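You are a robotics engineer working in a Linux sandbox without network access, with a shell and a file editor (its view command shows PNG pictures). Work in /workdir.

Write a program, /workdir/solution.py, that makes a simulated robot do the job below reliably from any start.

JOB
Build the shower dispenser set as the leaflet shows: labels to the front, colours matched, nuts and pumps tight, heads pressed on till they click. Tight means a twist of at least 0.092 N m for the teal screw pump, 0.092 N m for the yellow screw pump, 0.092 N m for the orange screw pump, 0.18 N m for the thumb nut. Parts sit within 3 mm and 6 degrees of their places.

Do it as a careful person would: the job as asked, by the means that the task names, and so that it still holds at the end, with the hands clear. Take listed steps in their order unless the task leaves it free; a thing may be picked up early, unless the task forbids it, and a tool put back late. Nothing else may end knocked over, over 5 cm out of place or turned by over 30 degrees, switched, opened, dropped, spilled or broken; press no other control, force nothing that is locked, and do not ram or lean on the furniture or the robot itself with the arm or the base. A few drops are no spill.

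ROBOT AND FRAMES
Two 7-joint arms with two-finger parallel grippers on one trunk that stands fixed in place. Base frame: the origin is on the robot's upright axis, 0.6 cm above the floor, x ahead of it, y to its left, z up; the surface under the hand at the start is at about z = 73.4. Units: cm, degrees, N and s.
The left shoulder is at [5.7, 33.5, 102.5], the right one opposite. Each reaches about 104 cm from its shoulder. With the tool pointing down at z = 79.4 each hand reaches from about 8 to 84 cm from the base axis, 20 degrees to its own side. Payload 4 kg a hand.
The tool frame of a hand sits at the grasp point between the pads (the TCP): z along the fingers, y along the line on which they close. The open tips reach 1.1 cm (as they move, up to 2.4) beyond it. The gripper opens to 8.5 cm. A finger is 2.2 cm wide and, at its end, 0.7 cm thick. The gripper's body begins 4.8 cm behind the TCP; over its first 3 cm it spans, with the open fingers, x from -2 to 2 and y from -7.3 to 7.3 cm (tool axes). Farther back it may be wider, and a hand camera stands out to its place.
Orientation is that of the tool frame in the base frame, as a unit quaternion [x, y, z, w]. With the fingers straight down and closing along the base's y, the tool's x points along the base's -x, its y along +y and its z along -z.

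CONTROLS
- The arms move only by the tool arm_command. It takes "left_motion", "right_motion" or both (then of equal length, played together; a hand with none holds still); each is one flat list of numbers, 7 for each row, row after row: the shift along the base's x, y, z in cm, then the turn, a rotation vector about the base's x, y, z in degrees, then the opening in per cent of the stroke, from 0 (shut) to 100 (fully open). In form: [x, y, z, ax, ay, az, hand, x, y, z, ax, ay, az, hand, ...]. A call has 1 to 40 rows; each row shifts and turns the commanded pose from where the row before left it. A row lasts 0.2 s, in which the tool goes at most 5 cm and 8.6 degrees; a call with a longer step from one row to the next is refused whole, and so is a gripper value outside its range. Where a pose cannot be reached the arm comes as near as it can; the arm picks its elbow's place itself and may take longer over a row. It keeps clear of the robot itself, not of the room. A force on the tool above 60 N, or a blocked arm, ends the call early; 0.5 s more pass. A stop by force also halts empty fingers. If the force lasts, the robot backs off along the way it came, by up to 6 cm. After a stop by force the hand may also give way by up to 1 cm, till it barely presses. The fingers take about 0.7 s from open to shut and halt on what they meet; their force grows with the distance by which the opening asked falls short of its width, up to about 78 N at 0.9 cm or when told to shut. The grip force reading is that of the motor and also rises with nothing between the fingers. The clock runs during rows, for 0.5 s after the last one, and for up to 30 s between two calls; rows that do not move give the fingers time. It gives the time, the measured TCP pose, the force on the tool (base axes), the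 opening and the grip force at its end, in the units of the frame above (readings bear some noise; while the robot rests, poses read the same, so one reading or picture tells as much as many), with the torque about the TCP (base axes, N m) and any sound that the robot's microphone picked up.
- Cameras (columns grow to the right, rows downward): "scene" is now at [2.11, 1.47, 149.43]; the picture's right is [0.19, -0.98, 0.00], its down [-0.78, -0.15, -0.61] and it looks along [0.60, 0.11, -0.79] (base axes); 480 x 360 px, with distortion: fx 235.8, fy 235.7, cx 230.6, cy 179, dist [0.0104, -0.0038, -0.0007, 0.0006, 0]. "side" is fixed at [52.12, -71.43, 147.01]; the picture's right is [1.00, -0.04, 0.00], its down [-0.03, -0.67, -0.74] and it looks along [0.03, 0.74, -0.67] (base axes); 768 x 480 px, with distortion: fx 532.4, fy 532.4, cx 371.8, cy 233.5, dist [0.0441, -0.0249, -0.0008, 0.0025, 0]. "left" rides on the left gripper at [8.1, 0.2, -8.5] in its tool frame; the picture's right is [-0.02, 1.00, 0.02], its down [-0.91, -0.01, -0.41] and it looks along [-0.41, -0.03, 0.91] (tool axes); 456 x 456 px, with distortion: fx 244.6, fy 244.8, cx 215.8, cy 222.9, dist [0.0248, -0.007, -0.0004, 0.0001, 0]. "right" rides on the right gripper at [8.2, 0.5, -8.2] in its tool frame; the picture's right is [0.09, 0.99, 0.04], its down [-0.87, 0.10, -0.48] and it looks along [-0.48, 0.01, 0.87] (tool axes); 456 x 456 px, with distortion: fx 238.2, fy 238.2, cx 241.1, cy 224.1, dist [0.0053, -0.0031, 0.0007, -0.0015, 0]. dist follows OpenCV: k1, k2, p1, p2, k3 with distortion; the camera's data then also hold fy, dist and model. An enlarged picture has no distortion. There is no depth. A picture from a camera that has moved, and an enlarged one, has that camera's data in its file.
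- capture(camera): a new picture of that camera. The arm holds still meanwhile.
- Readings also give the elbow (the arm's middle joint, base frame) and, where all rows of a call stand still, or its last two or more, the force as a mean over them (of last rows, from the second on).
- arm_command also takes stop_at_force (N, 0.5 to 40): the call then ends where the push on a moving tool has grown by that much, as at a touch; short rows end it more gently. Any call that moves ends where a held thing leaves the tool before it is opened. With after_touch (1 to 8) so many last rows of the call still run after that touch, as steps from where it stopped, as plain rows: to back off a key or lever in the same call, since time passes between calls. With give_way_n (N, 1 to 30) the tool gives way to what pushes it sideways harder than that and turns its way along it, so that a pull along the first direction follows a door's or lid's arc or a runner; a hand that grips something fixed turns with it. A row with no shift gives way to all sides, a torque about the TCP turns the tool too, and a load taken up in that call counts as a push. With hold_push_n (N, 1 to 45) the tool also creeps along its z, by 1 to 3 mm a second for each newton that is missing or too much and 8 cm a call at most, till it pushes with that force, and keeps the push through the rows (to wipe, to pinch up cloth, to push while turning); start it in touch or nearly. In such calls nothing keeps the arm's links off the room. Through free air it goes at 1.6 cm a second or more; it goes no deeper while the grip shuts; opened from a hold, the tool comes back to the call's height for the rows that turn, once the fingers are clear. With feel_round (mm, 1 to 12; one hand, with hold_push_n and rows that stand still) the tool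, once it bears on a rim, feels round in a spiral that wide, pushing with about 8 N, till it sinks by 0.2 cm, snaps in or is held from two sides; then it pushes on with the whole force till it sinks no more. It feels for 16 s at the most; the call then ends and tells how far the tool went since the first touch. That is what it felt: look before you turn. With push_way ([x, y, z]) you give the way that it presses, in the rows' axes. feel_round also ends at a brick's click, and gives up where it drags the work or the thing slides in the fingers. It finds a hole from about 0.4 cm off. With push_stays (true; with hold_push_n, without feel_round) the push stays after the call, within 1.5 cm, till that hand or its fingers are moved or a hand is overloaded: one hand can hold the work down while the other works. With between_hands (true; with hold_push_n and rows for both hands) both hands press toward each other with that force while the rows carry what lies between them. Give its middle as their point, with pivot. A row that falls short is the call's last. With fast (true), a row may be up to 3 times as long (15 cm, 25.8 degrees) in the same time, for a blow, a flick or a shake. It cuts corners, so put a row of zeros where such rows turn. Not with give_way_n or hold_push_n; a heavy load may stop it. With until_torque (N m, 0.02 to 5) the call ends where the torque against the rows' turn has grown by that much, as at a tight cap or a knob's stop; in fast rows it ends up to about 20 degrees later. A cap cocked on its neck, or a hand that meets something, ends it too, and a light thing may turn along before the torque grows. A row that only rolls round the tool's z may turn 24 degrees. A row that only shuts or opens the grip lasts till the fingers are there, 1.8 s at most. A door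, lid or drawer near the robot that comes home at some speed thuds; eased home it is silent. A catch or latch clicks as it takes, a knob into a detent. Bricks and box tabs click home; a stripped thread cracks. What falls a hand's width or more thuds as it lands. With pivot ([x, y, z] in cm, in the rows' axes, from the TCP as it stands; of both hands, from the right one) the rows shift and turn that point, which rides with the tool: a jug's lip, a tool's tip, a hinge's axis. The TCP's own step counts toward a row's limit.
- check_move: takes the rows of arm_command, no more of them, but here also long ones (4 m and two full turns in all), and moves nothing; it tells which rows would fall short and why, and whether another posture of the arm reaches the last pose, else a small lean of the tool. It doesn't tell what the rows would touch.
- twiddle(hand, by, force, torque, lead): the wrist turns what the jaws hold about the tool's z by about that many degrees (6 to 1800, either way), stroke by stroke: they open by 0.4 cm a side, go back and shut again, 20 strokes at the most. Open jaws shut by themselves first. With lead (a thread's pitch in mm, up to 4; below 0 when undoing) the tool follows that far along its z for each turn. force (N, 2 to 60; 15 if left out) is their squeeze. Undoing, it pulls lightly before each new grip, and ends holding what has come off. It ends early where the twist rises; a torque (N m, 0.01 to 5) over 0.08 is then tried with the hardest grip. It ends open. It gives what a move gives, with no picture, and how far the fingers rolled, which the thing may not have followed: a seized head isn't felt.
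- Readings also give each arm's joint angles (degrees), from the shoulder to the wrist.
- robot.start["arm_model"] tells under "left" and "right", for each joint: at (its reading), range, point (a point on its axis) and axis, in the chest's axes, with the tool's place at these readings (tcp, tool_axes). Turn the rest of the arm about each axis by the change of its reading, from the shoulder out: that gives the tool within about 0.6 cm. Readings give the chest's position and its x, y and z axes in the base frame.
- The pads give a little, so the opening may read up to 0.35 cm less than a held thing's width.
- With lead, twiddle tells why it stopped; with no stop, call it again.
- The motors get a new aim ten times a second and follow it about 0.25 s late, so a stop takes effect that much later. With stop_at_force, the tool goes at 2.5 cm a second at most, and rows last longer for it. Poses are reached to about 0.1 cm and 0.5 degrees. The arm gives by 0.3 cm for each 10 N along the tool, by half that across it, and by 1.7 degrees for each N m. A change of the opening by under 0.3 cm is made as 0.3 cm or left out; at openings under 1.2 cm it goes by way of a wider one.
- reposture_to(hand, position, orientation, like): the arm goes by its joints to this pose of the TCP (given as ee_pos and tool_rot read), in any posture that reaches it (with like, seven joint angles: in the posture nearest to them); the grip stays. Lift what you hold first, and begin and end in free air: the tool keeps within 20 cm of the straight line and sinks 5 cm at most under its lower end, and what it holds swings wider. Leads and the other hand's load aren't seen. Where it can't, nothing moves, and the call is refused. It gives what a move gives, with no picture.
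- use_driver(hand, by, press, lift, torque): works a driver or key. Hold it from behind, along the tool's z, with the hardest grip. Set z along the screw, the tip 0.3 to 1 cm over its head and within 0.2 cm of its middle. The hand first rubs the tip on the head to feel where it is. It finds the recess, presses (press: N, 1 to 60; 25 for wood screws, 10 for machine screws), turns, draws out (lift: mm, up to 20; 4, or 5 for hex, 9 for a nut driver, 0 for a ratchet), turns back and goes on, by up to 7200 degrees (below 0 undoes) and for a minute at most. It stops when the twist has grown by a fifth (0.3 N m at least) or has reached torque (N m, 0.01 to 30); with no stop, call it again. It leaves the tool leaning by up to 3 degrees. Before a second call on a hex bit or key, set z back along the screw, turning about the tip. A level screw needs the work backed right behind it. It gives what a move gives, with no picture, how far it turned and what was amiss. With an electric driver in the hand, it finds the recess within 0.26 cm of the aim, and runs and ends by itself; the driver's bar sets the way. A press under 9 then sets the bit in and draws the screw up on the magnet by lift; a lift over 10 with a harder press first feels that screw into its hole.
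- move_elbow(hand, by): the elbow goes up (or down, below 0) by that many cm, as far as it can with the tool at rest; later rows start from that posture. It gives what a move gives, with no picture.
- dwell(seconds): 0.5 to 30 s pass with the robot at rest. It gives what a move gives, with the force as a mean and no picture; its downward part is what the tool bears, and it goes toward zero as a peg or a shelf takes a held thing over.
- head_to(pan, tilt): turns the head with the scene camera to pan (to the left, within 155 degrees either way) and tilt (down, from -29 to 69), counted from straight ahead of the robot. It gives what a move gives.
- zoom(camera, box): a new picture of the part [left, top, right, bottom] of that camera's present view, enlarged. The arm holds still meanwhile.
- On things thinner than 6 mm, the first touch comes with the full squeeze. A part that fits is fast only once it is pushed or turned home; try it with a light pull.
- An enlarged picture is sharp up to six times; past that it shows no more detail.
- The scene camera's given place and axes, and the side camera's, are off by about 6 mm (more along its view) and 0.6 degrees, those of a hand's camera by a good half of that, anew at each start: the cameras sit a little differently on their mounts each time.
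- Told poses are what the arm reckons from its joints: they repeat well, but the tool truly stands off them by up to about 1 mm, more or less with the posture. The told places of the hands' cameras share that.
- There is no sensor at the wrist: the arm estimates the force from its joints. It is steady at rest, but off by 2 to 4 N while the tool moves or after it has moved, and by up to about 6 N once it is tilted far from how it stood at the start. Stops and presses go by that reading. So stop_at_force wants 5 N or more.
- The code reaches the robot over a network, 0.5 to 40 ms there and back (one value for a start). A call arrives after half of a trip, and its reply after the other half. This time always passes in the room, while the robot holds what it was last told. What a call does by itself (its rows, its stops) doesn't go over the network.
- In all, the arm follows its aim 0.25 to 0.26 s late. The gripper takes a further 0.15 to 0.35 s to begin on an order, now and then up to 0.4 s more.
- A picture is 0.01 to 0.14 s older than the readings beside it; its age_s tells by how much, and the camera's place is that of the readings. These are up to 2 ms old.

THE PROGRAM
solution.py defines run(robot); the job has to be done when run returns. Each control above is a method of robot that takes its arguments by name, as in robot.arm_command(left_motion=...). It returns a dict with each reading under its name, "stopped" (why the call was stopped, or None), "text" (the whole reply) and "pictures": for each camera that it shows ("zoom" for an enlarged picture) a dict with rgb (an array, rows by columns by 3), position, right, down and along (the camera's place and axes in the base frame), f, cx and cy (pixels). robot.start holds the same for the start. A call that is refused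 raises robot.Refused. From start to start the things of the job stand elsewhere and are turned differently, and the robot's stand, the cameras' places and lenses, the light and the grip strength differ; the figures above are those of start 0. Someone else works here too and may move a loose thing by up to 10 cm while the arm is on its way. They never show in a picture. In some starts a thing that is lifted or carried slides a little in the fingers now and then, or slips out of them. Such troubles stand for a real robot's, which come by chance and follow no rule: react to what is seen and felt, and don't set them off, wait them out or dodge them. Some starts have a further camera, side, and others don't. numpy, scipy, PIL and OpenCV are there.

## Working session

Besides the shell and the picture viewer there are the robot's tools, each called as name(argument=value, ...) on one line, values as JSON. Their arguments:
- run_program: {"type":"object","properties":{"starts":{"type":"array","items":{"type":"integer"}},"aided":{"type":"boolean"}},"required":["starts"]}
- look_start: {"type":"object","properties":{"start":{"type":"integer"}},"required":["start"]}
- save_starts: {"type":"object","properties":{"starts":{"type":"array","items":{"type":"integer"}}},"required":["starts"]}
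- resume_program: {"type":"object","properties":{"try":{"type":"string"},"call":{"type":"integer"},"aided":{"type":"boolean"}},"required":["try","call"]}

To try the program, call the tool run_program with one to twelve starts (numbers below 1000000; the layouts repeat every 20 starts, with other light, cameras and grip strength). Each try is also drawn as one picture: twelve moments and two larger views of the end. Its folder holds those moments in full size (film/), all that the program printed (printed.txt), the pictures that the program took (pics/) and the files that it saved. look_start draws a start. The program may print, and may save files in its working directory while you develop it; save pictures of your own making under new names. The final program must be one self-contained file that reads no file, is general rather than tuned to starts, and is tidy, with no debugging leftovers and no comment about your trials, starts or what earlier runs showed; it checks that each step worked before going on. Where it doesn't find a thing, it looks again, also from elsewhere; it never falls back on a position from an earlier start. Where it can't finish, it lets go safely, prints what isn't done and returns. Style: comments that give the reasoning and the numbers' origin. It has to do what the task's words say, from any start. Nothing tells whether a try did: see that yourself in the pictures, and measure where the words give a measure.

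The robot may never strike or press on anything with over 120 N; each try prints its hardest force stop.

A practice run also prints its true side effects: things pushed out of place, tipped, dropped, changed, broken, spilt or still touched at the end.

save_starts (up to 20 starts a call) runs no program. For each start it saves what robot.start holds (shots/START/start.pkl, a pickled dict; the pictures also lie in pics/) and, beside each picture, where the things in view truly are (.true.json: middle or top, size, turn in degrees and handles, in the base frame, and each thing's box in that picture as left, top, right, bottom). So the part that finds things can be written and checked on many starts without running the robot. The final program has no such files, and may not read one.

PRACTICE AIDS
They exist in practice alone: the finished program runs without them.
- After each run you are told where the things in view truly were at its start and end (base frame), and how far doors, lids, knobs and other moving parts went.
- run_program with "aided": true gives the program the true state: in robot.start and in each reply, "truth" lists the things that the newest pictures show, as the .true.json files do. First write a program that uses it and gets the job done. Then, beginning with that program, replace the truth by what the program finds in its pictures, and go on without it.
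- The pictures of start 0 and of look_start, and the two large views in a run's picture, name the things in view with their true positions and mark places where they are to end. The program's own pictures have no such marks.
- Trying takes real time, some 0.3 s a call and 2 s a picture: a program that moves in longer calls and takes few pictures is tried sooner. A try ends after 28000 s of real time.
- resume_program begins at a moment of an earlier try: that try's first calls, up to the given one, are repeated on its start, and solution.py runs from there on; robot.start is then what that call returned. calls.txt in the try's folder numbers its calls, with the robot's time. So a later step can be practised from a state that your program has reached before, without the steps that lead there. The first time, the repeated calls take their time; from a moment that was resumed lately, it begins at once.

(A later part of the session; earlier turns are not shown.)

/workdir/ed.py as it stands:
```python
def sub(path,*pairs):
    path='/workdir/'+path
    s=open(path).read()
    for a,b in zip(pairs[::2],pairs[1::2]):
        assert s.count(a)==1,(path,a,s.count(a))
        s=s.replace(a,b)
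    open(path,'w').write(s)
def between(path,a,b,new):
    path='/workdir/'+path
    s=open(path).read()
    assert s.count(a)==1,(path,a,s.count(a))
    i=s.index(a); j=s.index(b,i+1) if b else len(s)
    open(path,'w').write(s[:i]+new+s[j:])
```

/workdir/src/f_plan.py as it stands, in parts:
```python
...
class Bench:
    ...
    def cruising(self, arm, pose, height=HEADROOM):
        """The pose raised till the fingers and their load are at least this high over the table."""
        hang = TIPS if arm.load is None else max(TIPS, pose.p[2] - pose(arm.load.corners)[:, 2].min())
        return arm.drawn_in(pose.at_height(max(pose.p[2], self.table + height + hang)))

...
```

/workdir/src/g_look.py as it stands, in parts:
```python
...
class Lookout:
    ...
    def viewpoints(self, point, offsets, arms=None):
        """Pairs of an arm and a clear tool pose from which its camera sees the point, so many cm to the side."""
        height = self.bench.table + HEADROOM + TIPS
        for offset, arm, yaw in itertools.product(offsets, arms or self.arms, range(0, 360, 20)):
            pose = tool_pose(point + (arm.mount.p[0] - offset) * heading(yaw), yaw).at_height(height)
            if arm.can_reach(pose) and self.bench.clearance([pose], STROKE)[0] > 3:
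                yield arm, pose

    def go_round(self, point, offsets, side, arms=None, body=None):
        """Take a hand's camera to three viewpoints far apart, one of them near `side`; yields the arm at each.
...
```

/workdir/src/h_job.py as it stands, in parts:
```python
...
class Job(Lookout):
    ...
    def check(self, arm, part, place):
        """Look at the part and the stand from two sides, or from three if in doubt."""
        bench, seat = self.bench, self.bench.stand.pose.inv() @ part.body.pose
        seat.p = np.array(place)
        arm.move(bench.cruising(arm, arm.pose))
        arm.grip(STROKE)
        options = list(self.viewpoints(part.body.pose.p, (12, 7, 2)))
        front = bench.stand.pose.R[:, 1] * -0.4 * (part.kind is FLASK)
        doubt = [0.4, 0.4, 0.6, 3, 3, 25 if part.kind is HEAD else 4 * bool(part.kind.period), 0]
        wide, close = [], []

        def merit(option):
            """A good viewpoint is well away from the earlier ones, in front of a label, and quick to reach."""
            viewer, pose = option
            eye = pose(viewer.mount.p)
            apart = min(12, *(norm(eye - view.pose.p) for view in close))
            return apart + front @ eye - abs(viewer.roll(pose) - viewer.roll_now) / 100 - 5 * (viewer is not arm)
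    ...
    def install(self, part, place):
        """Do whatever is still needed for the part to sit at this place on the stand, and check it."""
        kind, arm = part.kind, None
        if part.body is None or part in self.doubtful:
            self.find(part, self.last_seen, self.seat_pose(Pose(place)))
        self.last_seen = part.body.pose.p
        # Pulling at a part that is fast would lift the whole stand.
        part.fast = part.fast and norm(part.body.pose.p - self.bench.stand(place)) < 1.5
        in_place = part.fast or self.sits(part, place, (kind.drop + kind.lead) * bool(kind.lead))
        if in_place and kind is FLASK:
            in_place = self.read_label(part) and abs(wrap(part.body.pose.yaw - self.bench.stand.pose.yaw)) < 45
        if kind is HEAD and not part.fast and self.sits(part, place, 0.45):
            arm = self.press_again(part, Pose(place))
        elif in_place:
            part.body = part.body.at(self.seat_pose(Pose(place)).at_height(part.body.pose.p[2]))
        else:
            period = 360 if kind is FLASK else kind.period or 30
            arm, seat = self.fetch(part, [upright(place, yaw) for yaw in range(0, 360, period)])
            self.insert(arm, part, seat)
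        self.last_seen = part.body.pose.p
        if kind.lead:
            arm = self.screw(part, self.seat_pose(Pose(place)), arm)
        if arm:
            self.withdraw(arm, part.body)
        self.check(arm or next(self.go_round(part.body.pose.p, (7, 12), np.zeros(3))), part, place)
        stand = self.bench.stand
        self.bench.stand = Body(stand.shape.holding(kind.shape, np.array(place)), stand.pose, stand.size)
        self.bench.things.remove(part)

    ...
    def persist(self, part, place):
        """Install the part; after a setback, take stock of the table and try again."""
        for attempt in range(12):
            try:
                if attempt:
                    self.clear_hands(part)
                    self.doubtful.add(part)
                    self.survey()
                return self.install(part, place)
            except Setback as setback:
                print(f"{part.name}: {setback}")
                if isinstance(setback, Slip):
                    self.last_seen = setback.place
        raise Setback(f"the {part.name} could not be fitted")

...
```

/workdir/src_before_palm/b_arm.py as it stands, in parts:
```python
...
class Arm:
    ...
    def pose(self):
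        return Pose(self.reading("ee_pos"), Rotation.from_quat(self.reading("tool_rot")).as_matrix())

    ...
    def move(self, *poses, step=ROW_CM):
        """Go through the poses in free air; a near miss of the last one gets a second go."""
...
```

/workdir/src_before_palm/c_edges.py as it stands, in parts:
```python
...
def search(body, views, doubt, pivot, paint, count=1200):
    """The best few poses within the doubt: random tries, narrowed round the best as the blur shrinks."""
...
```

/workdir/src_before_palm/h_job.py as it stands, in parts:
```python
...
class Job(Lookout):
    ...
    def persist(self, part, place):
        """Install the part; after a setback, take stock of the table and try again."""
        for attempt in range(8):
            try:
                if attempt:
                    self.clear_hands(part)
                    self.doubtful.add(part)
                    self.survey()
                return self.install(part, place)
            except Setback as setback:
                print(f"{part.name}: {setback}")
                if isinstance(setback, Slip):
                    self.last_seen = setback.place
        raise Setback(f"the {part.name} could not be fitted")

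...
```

```bash
cd /workdir && cat src/a_core.py src/b_arm.py
```

```text
"""Builds the shower dispenser set.

The leaflet's order is: drip dish, grid, three flasks, lock bar, two thumb nuts, three pumps, three heads.
Which colour goes where is read from the leaflet and from the strips on the stand's pockets.

Seeing. The pictures have no depth, so each thing has a model of its edges, which is fitted to them. The
seats leave about 0.1 cm of play, and the cameras' places are only told to 0.3 to 0.6 cm. So the hand cameras
are first calibrated on their own finger pads and on the stand, which also gives the table's height and the
set's size. The head's camera then finds the loose parts.

Building. For each part the robot looks again just before it grips, sees how the part sits in the fingers and
where its seat is, feels it down, and looks from two sides whether it sits right. Nuts and pumps are turned
till their twist is measured to be enough, while the other hand keeps the stand from turning along. Heads are
pressed till their click is heard.

Setbacks. A step that fails raises a Setback. The hands are then cleared, the table is surveyed anew, and the
part is looked for from close by, however it has come to lie; it is set upright again if need be.

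Units are cm, degrees, N and N m, and poses are in the base frame, unless something else is said.
"""
import contextlib
import copy
import dataclasses
import functools
import itertools

import cv2
import numpy as np
from scipy import ndimage
from scipy.spatial.distance import cdist
from scipy.spatial.transform import Rotation

UP = np.array([0.0, 0.0, 1.0])
FINGERS_DOWN = np.diag([-1.0, 1.0, -1.0])


class Setback(Exception):
    """A step did not work out; it may be tried again."""


class Slip(Setback):
    """What the hand carried has fallen, from this place."""

    def __init__(self, message, place):
        super().__init__(message)
        self.place = place


# ---------------------------------------------------------------- geometry

def wrap(angle, period=360.0):
    return (angle + period / 2) % period - period / 2


def norm(v):
    return np.linalg.norm(v, axis=-1)


def unit(v):
    return v / np.maximum(norm(v), 1e-9)[..., None]


def bearing(v):
    """The angle of a vector about the z axis; heading() is the reverse."""
    return np.degrees(np.arctan2(v[..., 1], v[..., 0]))


def heading(angle):
    return np.array([np.cos(np.radians(angle)), np.sin(np.radians(angle)), 0.0])


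def turn(vector):
    """Matrix of a rotation vector in degrees."""
    return cv2.Rodrigues(np.radians(np.asarray(vector, float)))[0]


def turn_of(matrix):
    return Rotation.from_matrix(matrix).as_rotvec(degrees=True)


def lean_of(axis):
    """The level rotation vector that takes the upright into this direction."""
    about = np.cross(UP, axis)
    return unit(about) * np.degrees(np.arctan2(norm(about), axis[2]))


class Pose:
    """A place and a rotation, or an array of such. a @ b chains two of them; a(points) maps points."""

    def __init__(self, p=(0, 0, 0), R=None):
        self.p = np.array(p, float)
        self.R = np.eye(3) if R is None else np.array(R, float)

    def __matmul__(self, other):
        return Pose((self.R @ other.p[..., None])[..., 0] + self.p, self.R @ other.R)

    def __getitem__(self, index):
        return Pose(self.p[index], self.R[index])

    def __call__(self, points):
        return np.asarray(points, float) @ self.R.T + self.p

    def inv(self):
        return Pose(-self.R.T @ self.p, self.R.T)

    def moved(self, shift):
        return Pose(self.p + shift, self.R)

    def raised(self, by):
        return self.moved(np.multiply.outer(by, UP))

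    def backed(self, by):
        return self.moved(-by * self.R[:, 2])

    def at_height(self, z):
        return self.raised(z - self.p[2])

    def turned(self, vector, about=None):
        about = self.p if about is None else about
        return Pose(about + turn(vector) @ (self.p - about), turn(vector) @ self.R)

    @property
    def yaw(self):
        return bearing(self.R[:, 0])

    @property
    def tilt(self):
        return np.degrees(np.arccos(np.clip(self.R[..., 2, 2], -1, 1)))


def stacked(poses):
    return Pose([pose.p for pose in poses], [pose.R for pose in poses])


def step_between(a, b):
    """The shift and the turn that lead from one pose to another."""
    return np.r_[b.p - a.p, turn_of(b.R @ a.R.T)]


def angle_between(a, b, period):
    """How far two poses of a thing are turned apart, if it looks the same every `period` degrees (0: round)."""
    off = a.inv() @ b
    return max(off.tilt, abs(wrap(off.yaw, period)) if period else 0)


def upright(p, yaw=0.0):
    return Pose(p, turn(yaw * UP))


def tool_pose(p, yaw, lean=(0, 0, 0)):
    """Fingers down, the camera trailing behind the heading `yaw`, then leant over."""
    return Pose(p, turn(lean) @ turn(yaw * UP) @ FINGERS_DOWN)


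def yaw_and_lean(pose):
    """The reverse of tool_pose()."""
    lean = lean_of(-pose.R[:, 2])
    return bearing(-(turn(-lean) @ pose.R)[:, 0]), lean


# ---------------------------------------------------------------- arms

STROKE = 8.5                    # the gripper's full opening
ROW_CM, ROW_DEG = 4.8, 8.3      # just under the limits of a row


def tip_reach(width):
    """How far the finger tips stand beyond the TCP at this opening.

    Each finger rides on a 5.75 cm link; this gives the stated 1.1 cm open and 2.4 cm shut.
    """
    return np.sqrt(5.75 ** 2 - (width / 2 - 0.57) ** 2) - 3.3


class Link:
    """Passes calls to the robot and keeps its newest readings."""

    def __init__(self, robot):
        self.robot = robot
        self.now = dict(robot.start)
        self.clicks = 0     # how many the microphone has picked up

    def call(self, name, **arguments):
        try:
            reply = getattr(self.robot, name)(**arguments)
        except self.robot.Refused as refusal:
            raise Setback(f"{name} was refused: {refusal}") from None
        self.now.update(reply)
        self.clicks += "snap" in (reply.get("heard") or "")
        return reply


class Arm:
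    """One arm with its gripper and camera."""

    def __init__(self, link, side):
        self.link, self.side = link, side
        self.sign = 1 if side == "left" else -1
        model = link.now["arm_model"][side]
        joints = np.array(model["point"])
        self.shoulder = joints[1] + link.now["chest position"]
        self.upper, self.lower = norm(joints[3] - joints[1]), norm(joints[5] - joints[3])
        self.hand_length = norm(np.array(model["tcp"]) - joints[5])
        self.opening = STROKE       # as last asked for
        self.lens = link.now["pictures"][side]
        self.told_mount = self.pose.inv() @ told_pose(self.lens)        # the camera in the tool frame
        self.correction = Pose()
        self.rest = tool_pose([44, 62 * self.sign, 104], 180)      # where it hides nothing from the head's camera
        self.load = None        # the body in the fingers, in the tool frame
        self.source = None      # the pose from which it was taken
        self.balked = False     # whether a move has fallen short in its present posture

    def reading(self, name):
        return np.array(self.link.now[f"{self.side}_{name}"], float)

    @property
    def pose(self):
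        return Pose(self.reading("ee_pos"), Rotation.from_quat(self.reading("tool_rot")).as_matrix())

    @property
    def width(self):
        return float(self.reading("grip_width"))

    @property
    def twist(self):
        return self.reading("moment")[2]

    @property
    def mount(self):
        return self.told_mount @ self.correction

    def correct_camera(self, change, views):
        """Shift and turn the camera in the tool frame, also in views that it has already taken."""
        self.correction = self.told_mount.inv() @ change @ self.mount
        for view in views:
            view.pose = view.tool @ self.mount

    def wrist(self, pose):
        """The wrist joint as seen from the shoulder."""
        return pose.p - self.hand_length * pose.R[..., 2] - self.shoulder

    def slack(self, pose):
        """Centimetres by which the pose lies inside the arm's reach."""
        wrist = self.wrist(pose)
        from_other = wrist[..., :2] + [0, 2 * self.shoulder[1]]
        # A nearly straight elbow tracks badly, and so does a wrist close over the shoulder or near the other arm.
        return np.min([self.upper + self.lower - 1.0 - norm(wrist), norm(wrist[..., :2]) - 16.0, norm(wrist) - 26.0,
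                       norm(from_other) - 22.0], 0)

    def drawn_in(self, pose):
        """The nearest pose at this height that is in reach: leaning less, or with the wrist nearer to 40 cm out."""
        yaw, lean = yaw_and_lean(pose)
        inward = -heading(bearing(self.wrist(pose))) * np.sign(norm(self.wrist(pose)[:2]) - 40)
        changes = sorted(itertools.product(range(40), np.arange(0, norm(lean) + 0.01, 3)),
                         key=lambda pair: 3 * pair[0] + pair[1])
        options = (tool_pose(pose.p + by * inward, yaw, lean - less * unit(lean)) for by, less in changes)
        return next((option for option in options if self.can_reach(option, 0)), pose)

    def forearm(self, pose):
        """The forearm's direction, with the elbow on top."""
        wrist = self.wrist(pose)
        along, span = unit(wrist), norm(wrist)[..., None]
        cosine = np.clip((span ** 2 + self.lower ** 2 - self.upper ** 2) / (2 * span * self.lower), -1, 1)
        return cosine * along - np.sqrt(1 - cosine ** 2) * unit(UP - along[..., 2:] * along)

    def roll(self, pose):
        """Where the last joint would stand in its range (0 to 360).

        Its two stops meet where the camera points back along the forearm.
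        """
        return bearing(-(self.forearm(pose)[..., None] * pose.R).sum(-2)) % 360

    @property
    def roll_now(self):
        return 180 - self.sign * self.reading("joint angles")[6]

    @property
    def wound_up(self):
        """Whether the posture has drifted far from the one with the elbow on top, on which all plans count."""
        angles, pose = self.reading("joint angles"), self.pose
        elbow = self.shoulder + self.wrist(pose) - self.lower * self.forearm(pose)
        return self.balked or abs(angles[[0, 2, 4]]).max() > 100 or norm(self.reading("elbow") - elbow) > 18

    def unwind(self, height):
        """Rise to this height and, if the robot finds a way, go over the resting place with the elbow on top."""
        self.balked = False
        self.send(self.rows_through([self.drawn_in(self.pose.at_height(height))]))
        with contextlib.suppress(Setback):
            self.link.call("reposture_to", hand=self.side, position=self.rest.at_height(height).p.tolist(),
                           orientation=Rotation.from_matrix(self.rest.R).as_quat().tolist(),
                           like=[-35, 20, 0, 80, 0, 80, 35])      # neither the upper arm nor the forearm is rolled

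    def can_reach(self, pose, margin=25.0):
        """Whether the pose is in reach, with the last joint `margin` degrees off its stops."""
        forearm, fingers = self.forearm(pose), pose.R[..., 2]
        ahead = (forearm * fingers).sum(-1)
        drooping = (np.cross(unit(np.cross(UP, self.wrist(pose))), forearm) * fingers).sum(-1)
        # The wrist bends by 112 degrees at most, and flips over where it is nearly straight or bent upward.
        bends = (-0.37 < ahead) & (ahead < 0.975) & (drooping > -0.2 * np.sqrt(abs(1 - ahead ** 2)))
        return bends & (self.slack(pose) >= 0) & (abs(self.roll(pose) - 180) < 180 - margin)

    def legs(self, poses, step=ROW_CM):
        """Straight legs through the poses, cut into rows; each turns the way that the wrist's stops allow."""
        here, roll = self.pose, self.roll_now
        for there in poses:
            (yaw, lean), (end_yaw, end_lean) = yaw_and_lean(here), yaw_and_lean(there)

            def leg(spin):
                count = int(max(norm(there.p - here.p) / step, (abs(spin) + norm(end_lean - lean)) / ROW_DEG)) + 1
                return [tool_pose(here.p + t * (there.p - here.p), yaw + t * spin, lean + t * (end_lean - lean))
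                        for t in np.linspace(0, 1, count + 1)]

            short = leg(wrap(end_yaw - yaw))
            rolled = wrap(np.diff(self.roll(stacked(short)))).sum()
            extra = 360 * round((self.roll(there) - roll - rolled) / 360) if abs(rolled) > 12 else 0
            yield leg(wrap(end_yaw - yaw) + extra) if extra else short
            here, roll = there, roll + rolled + extra

    def rows_through(self, poses, step=ROW_CM):
        rows = []
        for leg in self.legs(poses, step):
            # The arm follows a quarter second late: a still row keeps it from cutting the corner.
            rows += [np.zeros(6)] + [step_between(a, b) for a, b in zip(leg, leg[1:])]
        return rows[1:]

    def send(self, rows, **options):
        """Play rows of shift and turn; returns the last reply."""
        percent = float(np.clip(100 * self.opening / STROKE, 0, 100))
        for first in range(0, len(rows), 40):
            flat = [float(x) for row in rows[first:first + 40] for x in (*row, percent)]
            reply = self.link.call("arm_command", **{f"{self.side}_motion": flat}, **options)
            # The thinnest hold, the dish's wall, reads 0.3 cm.
            if self.load is not None and (self.width < 0.08 or "left the tool" in (reply["stopped"] or "")):
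                self.load = None
                raise Slip("it slipped out of the fingers", self.pose.p)
            if reply["stopped"]:
                break
        return reply

    def move(self, *poses, step=ROW_CM):
        """Go through the poses in free air; a near miss of the last one gets a second go."""
        for way in (poses, poses[-1:]):
            # The arm overshoots by up to 0.3 cm, and a picture taken at once would still show that.
            reply = self.send(self.rows_through(way, step) + [np.zeros(6)] * 2)
            if reply["stopped"]:
                raise Setback(f"the {self.side} arm was stopped: {reply['stopped']}")
            miss = step_between(self.pose, poses[-1])
            if norm(miss[:3]) < 0.5 and norm(miss[3:]) < 2:
                return
            if norm(miss[:3]) > 4:
                break
        self.balked = True
        raise Setback(f"the {self.side} arm fell short of its aim")

    def feel_to(self, pose, step=0.3, force=7.0):
        """Go slowly to the pose, but stop at a touch. Returns whether the way was free.

        The force reading is up to 4 N off while the tool moves, so a touch has to be more than that.
        """
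        step = max(step, norm(pose.p - self.pose.p) / 39)       # all in one call
        return not self.send(self.rows_through([pose], step), stop_at_force=force)["stopped"]

    def slip_to(self, pose):
        """Slip the open fingers past something. The force reading drifts, so a first stop may be a false one."""
        if not (self.feel_to(pose) or self.feel_to(pose)):
            raise Setback("a finger met something on the way down")

    def settle(self, pose, within=0.04, tries=4):
        """Nudge the tool onto the pose: the joints stick, and a move ends about 0.1 cm off."""
        for _ in range(tries):
            miss = step_between(self.pose, pose)
            if norm(miss[:2]) < within and abs(miss[2]) < 2 * within and norm(miss[3:]) < 10 * within:
                return
            count = int(max(norm(miss[:3]) / ROW_CM, norm(miss[3:]) / ROW_DEG)) + 1
            self.send([miss * 0.8 / count] * count)

    def swivel(self, point, angle, rise=0.0):
        """Turn about the upright through a point of the tool frame, rising meanwhile. Returns the angle turned."""
        start, yaw, count = self.pose, yaw_and_lean(self.pose)[0], int(abs(angle) / ROW_DEG) + 1
        path = [start.turned(t * angle * UP, start(point)).raised(t * rise) for t in np.linspace(0, 1, count + 1)]
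        if stop := self.send([step_between(a, b) for a, b in zip(path, path[1:])])["stopped"]:
            raise Setback(f"the {self.side} arm was stopped: {stop}")
        return angle / 2 + wrap(yaw_and_lean(self.pose)[0] - yaw - angle / 2)

    def grip(self, width):
        self.opening = float(np.clip(width, 0, STROKE))
        return self.send([np.zeros(6)])

    def photo(self, points=None):
        """A picture of the hand camera, enlarged so that these points fill it."""
        size = np.array(self.lens["rgb"].shape[1::-1]) - 1.0
        low, high = np.zeros(2), size
        if points is not None:
            seen = (self.pose @ self.mount).inv()(points)
            pixels = seen[:, :2] / np.maximum(seen[:, 2:], 1.0) * self.lens["f"] + [self.lens["cx"], self.lens["cy"]]
            low, high = np.clip(pixels.min(0), 0, size), np.clip(pixels.max(0), 0, size)
        half = size / 2 * np.clip(((high - low) / size).max(), 1 / 6, 0.98)     # sharp up to six times
        picture = enlarge(self.link, self.side, np.clip((low + high) / 2, half, size - half), half)
        told = told_pose(picture)
        return View(picture, told @ self.correction, told @ self.told_mount.inv(), self.width)


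# ---------------------------------------------------------------- pictures

def told_pose(picture):
    axes = np.array([picture["right"], picture["down"], picture["along"]]).T
    return Pose(picture["position"], Rotation.from_matrix(axes).as_matrix())


def enlarge(link, camera, middle, half):
    """Enlarged pictures have no distortion, so even a whole view is taken as one."""
    box = [float(x) for x in (*(middle - half), *(middle + half))]
    return link.call("zoom", camera=camera, box=box)["pictures"]["zoom"]


class View:
    """A picture with its camera and, for a hand camera, the tool's pose and opening."""

    def __init__(self, picture, pose, tool=None, width=None):
        self.rgb, self.f = picture["rgb"], picture["f"]
        self.centre = np.array([picture["cx"], picture["cy"]])
        self.pose, self.tool, self.width = pose, tool, width
        self.screens = []       # bodies that may hide what is looked for
        self.edges = Edges(self.rgb)
        self.paints = None

    def behind(self, screens):
        view = copy.copy(self)
        view.screens = screens
        return view

    def within(self, frame):
        """The same picture with this frame as its world."""
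        view = self.behind([body.at(frame.inv() @ body.pose) for body in self.screens])
        view.pose, view.tool = frame.inv() @ self.pose, frame.inv() @ self.tool
        return view

    def project(self, points):
        seen = (points - self.pose.p) @ self.pose.R
        return seen[..., :2] / np.maximum(seen[..., 2:], 0.5) * self.f + self.centre

    def on_level(self, pixels, z):
        """Where the rays through these pixels meet the height z."""
        flat = (np.asarray(pixels, float) - self.centre) / self.f
        rays = np.concatenate([flat, np.ones_like(flat[..., :1])], -1) @ self.pose.R.T
        return self.pose.p + rays * ((z - self.pose.p[2]) / np.minimum(rays[..., 2:], -0.05))

    def shows(self, points, swell=0.05):
        """Which points lie in the picture and behind no screen."""
        pixels = self.project(points)
        shown = ((pixels > 3) & (pixels < np.array(self.rgb.shape[1::-1]) - 4)).all(-1)
        for screen in self.screens:
            shown[shown] = ~screen.hides(points[shown], self.pose.p, swell)
        return shown


def mosaic(views):
    """Join enlarged pictures taken from one place into one, fading them into each other."""
    f = min(view.f for view in views)
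    corners = np.vstack([(np.array([[0, 0], view.rgb.shape[1::-1]]) - view.centre) * f / view.f for view in views])
    centre, size = -corners.min(0), tuple(np.ptp(corners, axis=0).astype(int))
    total = 0
    for view in views:
        rows, columns = (np.minimum(np.arange(n), np.arange(n)[::-1]) + 1e-4 for n in view.rgb.shape[:2])
        weighted = np.dstack([view.rgb, np.ones(view.rgb.shape[:2])]) * np.outer(rows, columns)[..., None]
        warp = np.column_stack([np.eye(2) * f / view.f, centre - view.centre * f / view.f])
        total += cv2.warpAffine(np.float32(weighted), warp, size, borderMode=cv2.BORDER_REPLICATE)
    rgb = np.round(total[..., :3] / total[..., 3:]).astype(np.uint8)
    return View({"rgb": rgb, "f": f, "cx": centre[0], "cy": centre[1]}, views[0].pose)
```

View /workdir/runs/045_start207/fit006.jpg

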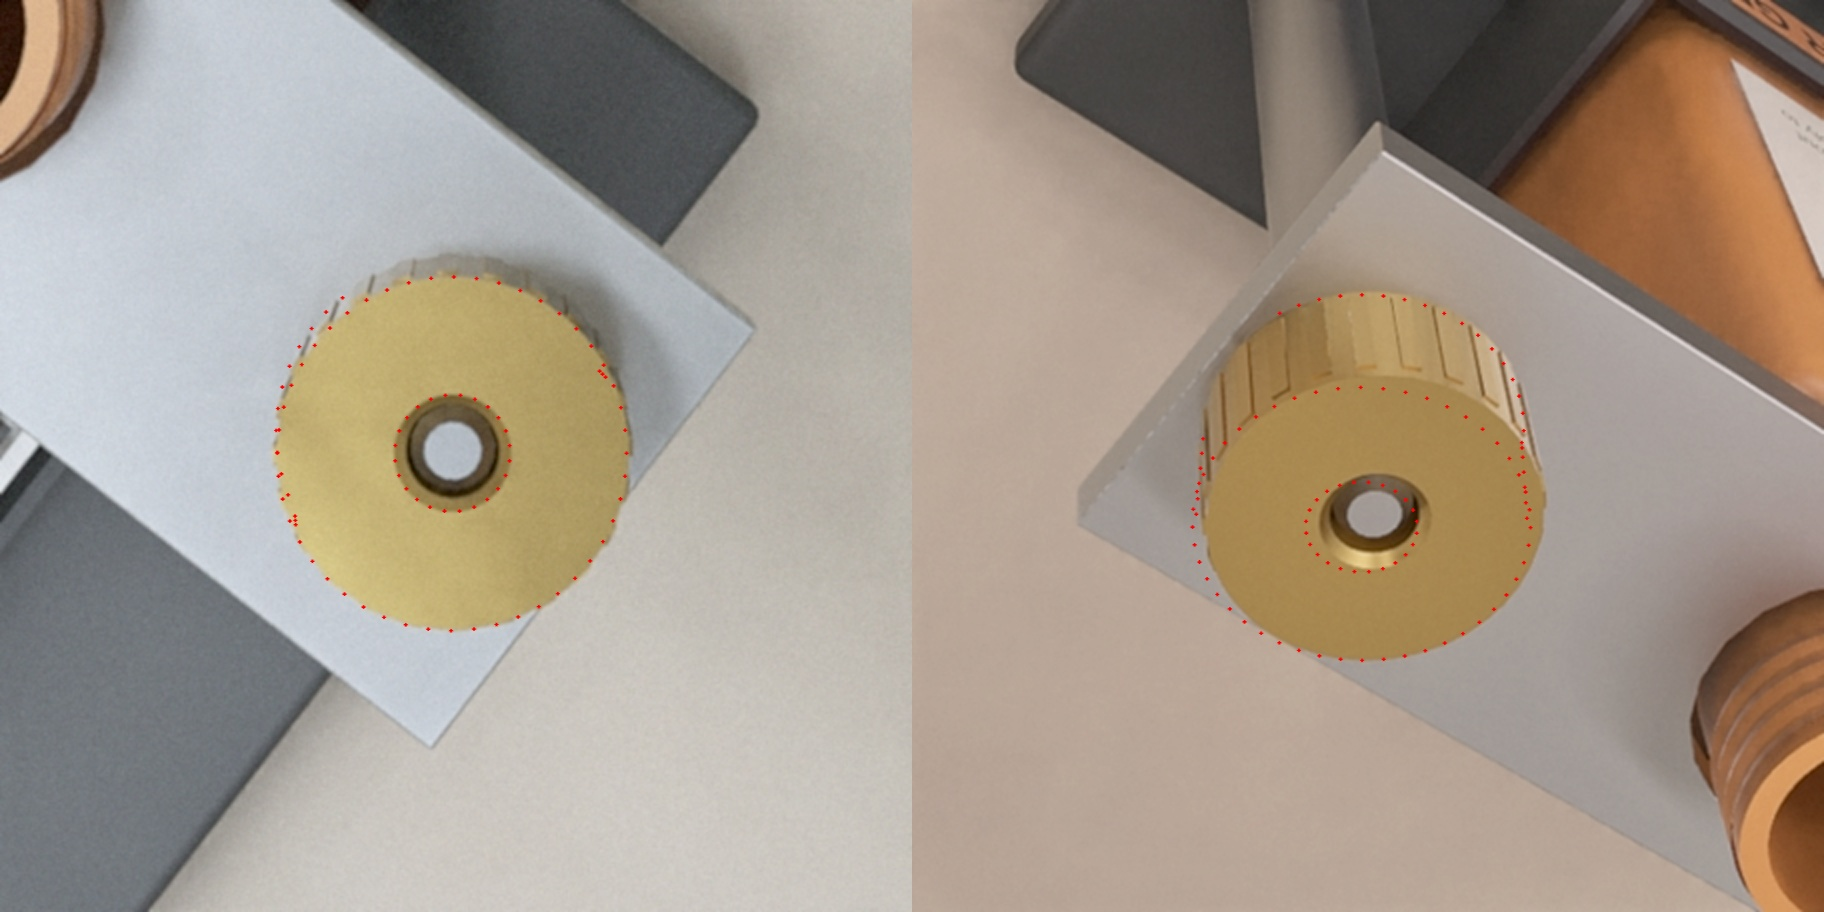

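```bash
cd /workdir && python - <<'EOF'
import glob,re,collections,numpy as np
D=collections.defaultdict(list)
for f in sorted(glob.glob('/workdir/runs/0[234]*_start*/log.txt')):
    for l in open(f):
        m=re.search(r'check (.*) (True|False) \[(.*)\] yaw (\S+) tilt (\S+)',l)
        if m: D[m[1].split()[-1]].append(int(m[5]))
for k,v in D.items(): print(k,np.bincount(v)[:10])
EOF
sed -n '225,399p' src/c_edges.py
```

```text
dish [41  6]
grid [21 20  5  2]
flask [137   3]
bar [21 23  1]
nut [14 65  9  5  0  1]
pump [102  22]
head [55 57  3  1]
        return sample(self.spread(blur, step), pixels / step) * np.float32(0.001)


# ---------------------------------------------------------------- fitting a body to pictures
#
# A "doubt" lists how far off a first guess may be: shifts along x, y, z (cm), turns about
# x, y, z (degrees) and the size (a fraction). A zero keeps that figure as it is.
#
# A fit is judged by the share of the model's edges that are found. Gloss and shade wash some out, so a true fit
# has 0.4 to 0.9; a false one gets up to about 0.3 by chance. The limits used below come from that.

def best_of(fits):
    """Of pairs of a body and its score, the best."""
    return max(fits, key=lambda fit: fit[1], default=(None, 0.0))


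def changed(body, change, pivot):
    return Body(body.shape, body.pose.turned(change[3:6], pivot).moved(change[:3]), body.size * (1 + change[6]))


def pixels_per_cm(view, places):
    return view.f / max(float(np.median((places - view.pose.p) @ view.pose.R[:, 2])), 1.0)


def match(body, view, changes, pivot, blur, paint=None, most=160):
    """How well the body, changed in each of these ways, lies on edges (and on its own colour)."""
    places, _, normals, weights = body.trace(view)
    chosen = np.flatnonzero(weights)
    if len(chosen) < 8:
        return np.zeros(len(changes))
    chosen = chosen[np.linspace(0, len(chosen) - 1, min(most, len(chosen))).astype(int)]
    places, weights, (x, y) = places[chosen], weights[chosen] / weights[chosen].sum(), normals[chosen].T

    def scores(batch):
        turns = Rotation.from_rotvec(batch[:, 3:6], degrees=True).as_matrix().transpose(0, 2, 1)
        origins = (body.pose.p - pivot) @ turns + pivot + batch[:, :3]

        def spots(points):
            return view.project((points - body.pose.p) @ (turns * (1 + batch[:, 6, None, None])) + origins[:, None])

        field = view.edges.field(spots(places), blur * pixels_per_cm(view, places))
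        score = np.maximum(field[..., 0] * (x * x - y * y) + field[..., 1] * 2 * x * y, 0) @ weights
        if paint:
            score = (score + sample(view.paints[paint], spots(body(body.shape.core))).mean(1)) / 2
            if body.shape.halo is not None:
                score -= sample(view.paints[paint], spots(body(body.shape.halo))).mean(1) / 2
        return score

    return np.concatenate([scores(changes[first:first + 300]) for first in range(0, len(changes), 300)])


def search(body, views, doubt, pivot, paint, count=1200):
    """The best few poses within the doubt: random tries, narrowed round the best as the blur shrinks."""
    radius = np.percentile(norm(body(body.shape.samples[:, :3]) - pivot), 80)
    lever = np.array([1, 1, 1, *[np.radians(radius)] * 3, radius])      # cm that a unit of each change moves an edge
    # The first blur is about as wide as the gaps between the tries, the last little more than a pixel.
    finest = 1.2 / max(pixels_per_cm(view, body.pose.p[None]) for view in views)
    blur = max((doubt * lever).max() / 7, finest)
    random = np.random.default_rng(0)
    changes = np.vstack([np.zeros(7), random.uniform(-1, 1, (2 * count, 7)) * doubt])
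    for _ in range(2 + int(np.log(blur / finest) / np.log(1.6) + 0.99)):
        scores = sum(match(body, view, changes, pivot, max(blur, finest), paint) for view in views)
        best = []
        for change in changes[np.argsort(-scores)[:300]]:
            if len(best) < 12 and all(norm((change - other) * lever) > blur for other in best):
                best.append(change)
        steps = random.normal(size=(count, 7)) * np.minimum(doubt / 2, blur / lever)
        steps *= random.uniform(0.3, 1.3, (count, 1))
        changes = np.clip(np.vstack([best, np.resize(best, (count, 7)) + steps]), -1.3 * doubt, 1.3 * doubt)
        blur = max(blur / 1.6, 0.7 * finest)
    distinct = [change for change in best if norm((change - best[0]) * lever) > 2.5 * finest]
    return best[:1] + distinct[:2]


def misfits(body, view, reach):
    """Compare the body's edges with the nearest ones in the view. For each visible edge point, returns its place,
    its misfit, what a shift of the point along x, y and z does to that, its weight and the clearness of its edge.
    """
    places, pixels, normals, weights = body.trace(view)
    places, pixels, normals, weights = (a[weights > 0] for a in (places, pixels, normals, weights))
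    if len(places) < 8:
        return np.zeros((0, 3)), np.zeros(0), np.zeros((0, 3)), np.zeros(0), np.zeros(0)
    miss, clear = view.edges.nearest(pixels, normals, reach)
    slant = -((pixels - view.centre) * normals).sum(1, keepdims=True)
    pull = np.hstack([view.f * normals, slant]) @ view.pose.R.T / ((places - view.pose.p) @ view.pose.R[:, 2:])
    # One unit of misfit: a pixel, or the 0.02 cm to which models and arm poses are good.
    unit_miss = max(1.0, 0.02 * pixels_per_cm(view, places))
    return places, miss / unit_miss, pull / unit_miss, weights, clear


def effects(places, pull, pivot, origin):
    """What each of the seven figures of a change does to the misfits."""
    growing = (pull * (places - origin)).sum(1, keepdims=True)
    return np.hstack([pull, np.radians(np.cross(places - pivot, pull)), growing])


def robust_step(rows, misses, trust, reach, doubt, change):
    """The change, improved by least squares that ignore far misses, and the weight left to each miss."""
    free, step = doubt > 0, np.zeros(len(doubt))
    prior, used = 1 / doubt[free] ** 2, rows[:, free]
    for _ in range(6):
        weights = trust / (1 + ((misses - rows @ step) / (0.6 * reach)) ** 2) ** 2
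        step[free] = np.linalg.solve(used.T @ (used * weights[:, None]) + np.diag(prior),
                                     used.T @ (weights * misses) - prior * change[free])
    return change + step, weights


def polish(body, views, doubt, pivot, change):
    """Pull the body onto the nearest edges. Returns it and the share of its edges found."""
    for reach in (4, 3, 2, 2):      # pixels
        now = changed(body, change, pivot)
        places, misses, pull, weights, clear = map(np.concatenate, zip(*(misfits(now, view, reach) for view in views)))
        if not len(places):
            return body, 0.0
        rows = effects(places, pull, pivot + change[:3], now.pose.p)
        change, found = robust_step(rows, misses, weights * clear, reach, doubt, change)
    return changed(body, change, pivot), float(found.sum() / weights.sum())


def align(body, views, doubt, pivot=None, paint=None):
    """Fit a body to the views. Returns it with the share of its edges that were found."""
    doubt = np.array(doubt, float)
    pivot = body.pose.p if pivot is None else np.asarray(pivot, float)
    return best_of(polish(body, views, doubt, pivot, change) for change in search(body, views, doubt, pivot, paint))


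def shaken(body, views):
    """A fit may lock onto the wrong ones of several parallel edges, a wall's thickness apart.

    Nudge it about by that much, and keep whatever finds more edges.
    """
    random, best = np.random.default_rng(0), (body, 0.0)
    half = np.ptp(body.shape.corners, axis=0) / 2
    degrees_per_cm = np.degrees(1 / np.sqrt(half @ half - half ** 2))       # of a corner's way, about each of its axes
    for k in range(150):
        body = best[0]
        shift, swing = random.normal(0, 0.35 * bool(k), (2, 3)) * (random.random((2, 3)) < 0.5)
        change = np.r_[body.pose.R @ shift, body.pose.R @ (swing * degrees_per_cm), 0]
        best = best_of([best, polish(body, views, np.array([1, 1, 1, 20, 20, 20, 0]), body.middle, change)])
    return best[0]


def adjust_cameras(body, cameras):
    """Fit a body on the table and the hand cameras' mounts together.

    Each camera comes as its views of its own pads and of the body. The pads fix its place, but its aim only
    to 0.3 degrees; views of one body from all round fix the aim. Returns the body, and each camera's
    correction in its tool frame.
    """
    # The unknowns: a change of the body, one of each camera, and the arm's own error at each view.
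    doubt = np.r_[[1, 1, 1, 0, 0, 2, 0.03], ([0.5] * 6 + [0]) * len(cameras),
                  [0.03] * 3 * sum(len(views) for _, views in cameras)]
    change = np.zeros(len(doubt))

    def correction(k):
        return Pose(change[7 * k:7 * k + 3], turn(change[7 * k + 3:7 * k + 6]))

    for reach in (5, 4, 3, 2, 2, 2):
        now, terms, column = changed(body, change[:7], body.pose.p), [], 7 + 7 * len(cameras)
        for k, (pad_views, views) in enumerate(cameras, 1):
            for view in pad_views + views:
                of_body, seen = view in views, copy.copy(view)
                seen.pose = view.tool @ correction(k) @ view.tool.inv() @ view.pose
                if of_body:
                    seen.pose = seen.pose.moved(change[column:column + 3])
                subject = now if of_body else Body(pads_shape(view.width), view.tool)
                places, misses, pull, weights, clear = misfits(subject, seen, reach)
                rows = np.zeros((len(places), len(change)))
                rows[:, 7 * k:7 * k + 7] = -effects(view.tool.inv()(places), pull @ view.tool.R, 0, 0)
                if of_body:
                    rows[:, :7], rows[:, column:column + 3] = effects(places, pull, now.pose.p, now.pose.p), -pull
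                    column += 3
                terms.append((rows, misses, weights * clear * (1 if of_body else 0.3)))
        change, _ = robust_step(*map(np.concatenate, zip(*terms)), reach, doubt, change)
    return changed(body, change[:7], body.pose.p), [correction(k + 1) for k in range(len(cameras))]
```

```bash
cd /workdir && cp src_before_palm/h_job.py src/h_job.py && cat > /tmp/e2.py <<'EOF'
from ed import *
sub('src/h_job.py','for attempt in range(8):','for attempt in range(12):',
'''        seat.p = np.array(place)
        arm.move(bench.cruising(arm, arm.pose))
''','''        seat.p = np.array(place)
        # Telling the height takes viewpoints 60 degrees apart; at full stretch, the arm at hand doesn't have them.
        if sum(viewer is arm for viewer, _ in self.viewpoints(part.body.pose.p, [12])) < 4:
            arm = next(self.go_round(part.body.pose.p, (7, 12), np.zeros(3)))
        arm.move(bench.cruising(arm, arm.pose))
''',
'''        self.check(arm or next(self.go_round(part.body.pose.p, (7, 12), np.zeros(3))), part, place)
''','''        self.check(arm, part, place)
''')
EOF
PYTHONPATH=. python /tmp/e2.py && diff -r src_before_palm src; ./mk xs
```

```text
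diff -r src_before_palm/d_shapes.py src/d_shapes.py
24c24
<     """Balls (rows of centre and radius) that cover the fingers, their links, the wrist and the camera."""
---
>     """Balls (rows of centre and radius) that cover the fingers, their links, the palm, the wrist and the camera."""
29c29,30
<         rods.append(((0, side * (half + 0.55), tip - 1.4), (0, side * (half + 0.85), tip - 3.6), 0.62))
---
>         rods += [((0, side * (half + 0.55), tip - 1.4), (0, side * (half + 0.85), tip - 3.6), 0.62),
>                  ((side * 2.7, -1.8, -8.7), (side * 2.7, 1.8, -8.7), 1.6)]
diff -r src_before_palm/f_plan.py src/f_plan.py
298c298
<         taking += costs + part.repeats(tools)
---
>         taking += costs + part.repeats(tools) ** 2
diff -r src_before_palm/g_look.py src/g_look.py
320,321c320,321
<     def inspect(self, part, region, seat, least):
<         """Look at a region from three sides. Returns the part's body there, or None if it scores too low."""
---
>     def inspect(self, part, region, seat):
>         """Look at a region from three sides. Returns the part's body there, or None, and its score."""
324c324
<             return None
---
>             return None, 0.0
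330,332c330,332
<         if score <= least:
<             return None
<         return body.at(plainest(part.kind, body.pose)).put_on(max(body.foot, self.bench.table))
---
>         if score <= 0.2:
>             return None, 0.0
>         return body.at(plainest(part.kind, body.pose)).put_on(max(body.foot, self.bench.table)), score
341c341
<         last_seen = np.r_[last_seen[:2], self.bench.table]
---
>         last_seen, sightings = np.r_[last_seen[:2], self.bench.table], []
344c344
<                 part.body = self.inspect(part, spot + lattice((-13, 13), (-13, 13), [0]), seat, 0.2)
---
>                 part.body, _ = self.inspect(part, spot + lattice((-13, 13), (-13, 13), [0]), seat)
346,350c346,353
<                 part.body = self.inspect(part, part.body.around(3), seat, 0.33)
<             if part.body is not None:
<                 self.doubtful.discard(part)
<                 return
<         raise Setback("it is nowhere to be seen")
---
>                 sightings.append(self.inspect(part, part.body.around(3), seat))
>             part.body, (body, score) = None, best_of(sightings)
>             if score > 0.33:        # a weaker fit counts only once the rest of the table has shown nothing better
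>                 break
>         if score < 0.28:
>             raise Setback("it is nowhere to be seen")
>         part.body = body
>         self.doubtful.discard(part)
diff -r src_before_palm/h_job.py src/h_job.py
323a324,326
>         # Telling the height takes viewpoints 60 degrees apart; at full stretch, the arm at hand doesn't have them.
>         if sum(viewer is arm for viewer, _ in self.viewpoints(part.body.pose.p, [12])) < 4:
>             arm = next(self.go_round(part.body.pose.p, (7, 12), np.zeros(3)))
377c380
<         self.check(arm or next(self.go_round(part.body.pose.p, (7, 12), np.zeros(3))), part, place)
---
>         self.check(arm, part, place)
407c410
<         for attempt in range(8):
---
>         for attempt in range(12):
```

resume_program(try="044_start207", call=595)

```text
start 207: the program ran to its end; ended at 1044 s after 61 calls; force stops 0; side effects: none; picture: runs/047_start207/film.png
truly, at the start (base frame, cm): dispenser stand middle [65.5, 22.4, 79.3], turned -71.0 degrees; shampoo refill flask middle [68.6, 39.5, 79.0], turned 138.0 degrees; conditioner refill flask middle [43.7, -3.3, 79.0], turned -154.0 degrees; shower gel refill flask middle [68.8, 5.6, 79.0], turned -91.0 degrees; lock bar middle [39.7, 28.3, 75.4], turned 71.0 degrees; drip dish middle [58.5, -7.9, 74.4], turned 90.0 degrees; bamboo drip grid middle [49.0, 29.3, 74.4], turned -95.0 degrees; thumb nut middle [58.1, -38.7, 74.3], turned -44.0 degrees; thumb nut middle [43.5, -40.2, 74.3], turned -112.0 degrees; teal screw pump middle [72.4, -25.7, 80.8], turned -103.0 degrees; yellow screw pump middle [73.1, -19.8, 80.8], turned 52.0 degrees; orange screw pump middle [73.8, -13.8, 80.8], turned 10.0 degrees; teal pump head middle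 [60.3, -21.6, 74.6], turned -40.0 degrees; yellow pump head middle [38.7, -24.8, 74.6], turned 139.0 degrees; orange pump head middle [50.4, -21.9, 74.6], turned -71.0 degrees; lock bar rest middle [39.3, 28.2, 74.5], turned -92.0 degrees
truly, at the end (base frame, cm): dispenser stand middle [65.5, 22.4, 79.3], turned -71.0 degrees; shampoo refill flask middle [66.2, 29.0, 79.9], turned -72.0 degrees; conditioner refill flask middle [68.0, 23.2, 79.9], turned -72.0 degrees; shower gel refill flask middle [70.0, 17.6, 79.9], turned -72.0 degrees; lock bar middle [68.0, 23.2, 83.6], turned 109.0 degrees; drip dish middle [62.7, 21.5, 75.3], turned 108.0 degrees; bamboo drip grid middle [62.8, 21.5, 75.7], turned -72.0 degrees; thumb nut middle [64.7, 33.4, 84.4], turned 101.0 degrees; thumb nut middle [71.5, 13.1, 84.4], turned -5.0 degrees; teal screw pump middle [72.4, -25.7, 80.8], turned -103.0 degrees; yellow screw pump middle [73.1, -19.8, 80.8], turned 52.0 degrees; orange screw pump middle [73.8, -13.8, 80.8], turned 10.0 degrees; teal pump head middle [60.3, -21.6, 74.6], turned -40.0 degrees; yellow pump head middle [38.7, -24.8, 74.6], turned 139.0 degrees; orange pump head middle [50.4, -21.9, 74.6], turned -71.0 degrees
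resume /workdir/runs/044_start207/state_sb1.pkl
DONE [] 132s
```

```bash
cd /workdir && grep -E "check|screw|plan|inspect|SETBACK" runs/047_start207/log.txt | cut -c1-200
```

```text
second thumb nut(1) 0.48; best 0.48; inspect fit003 second thumb nut [71.47 13.12 83.85] yaw 0 tilt 0
screw right 80 lean 23 proud 0.00 brace 22/15,0
   fit006 check q=0.64 d [ 0.06  0.07 -0.    0.3  -0.41 -0.  ] at [71.44 13.14 83.86] yaw -71.7 size 0.967 0.2s
check second thumb nut True [-0.05  0.08 -0.  ] yaw 0 tilt 1
```

```bash
cd /workdir && ./mk && wc -l solution.py && awk 'length>120{print FILENAME": "FNR}' solution.py; python -m pyflakes solution.py 2>&1 | head; grep -nE "open\(|pickle|truth|imwrite|np\.load|import os|time\." solution.py; grep -nE "print\(" solution.py; grep -niE "#.*\b(start [0-9]|run [0-9]|trial|earlier run|debug|todo)" solution.py; md5sum solution.py; df -h /workdir | tail -1; free -m | head -2
```

```text
2539 solution.py
python3.13: No module named pyflakes
2499:                print(f"{part.name}: {setback}")
2512:                print(setback)
2526:                print(setback)
2536:        print(f"Giving up: {trouble}")
2539:    print("Not fitted: " + ", ".join(left) if left else "The set is built.")
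27417457090eab49d63ab1c46ddc8211  solution.py
/dev/vda        252G   12G   71G  14% /
               total        used        free      shared  buff/cache   available
Mem:            3983         362        3486          13         397        3621
```

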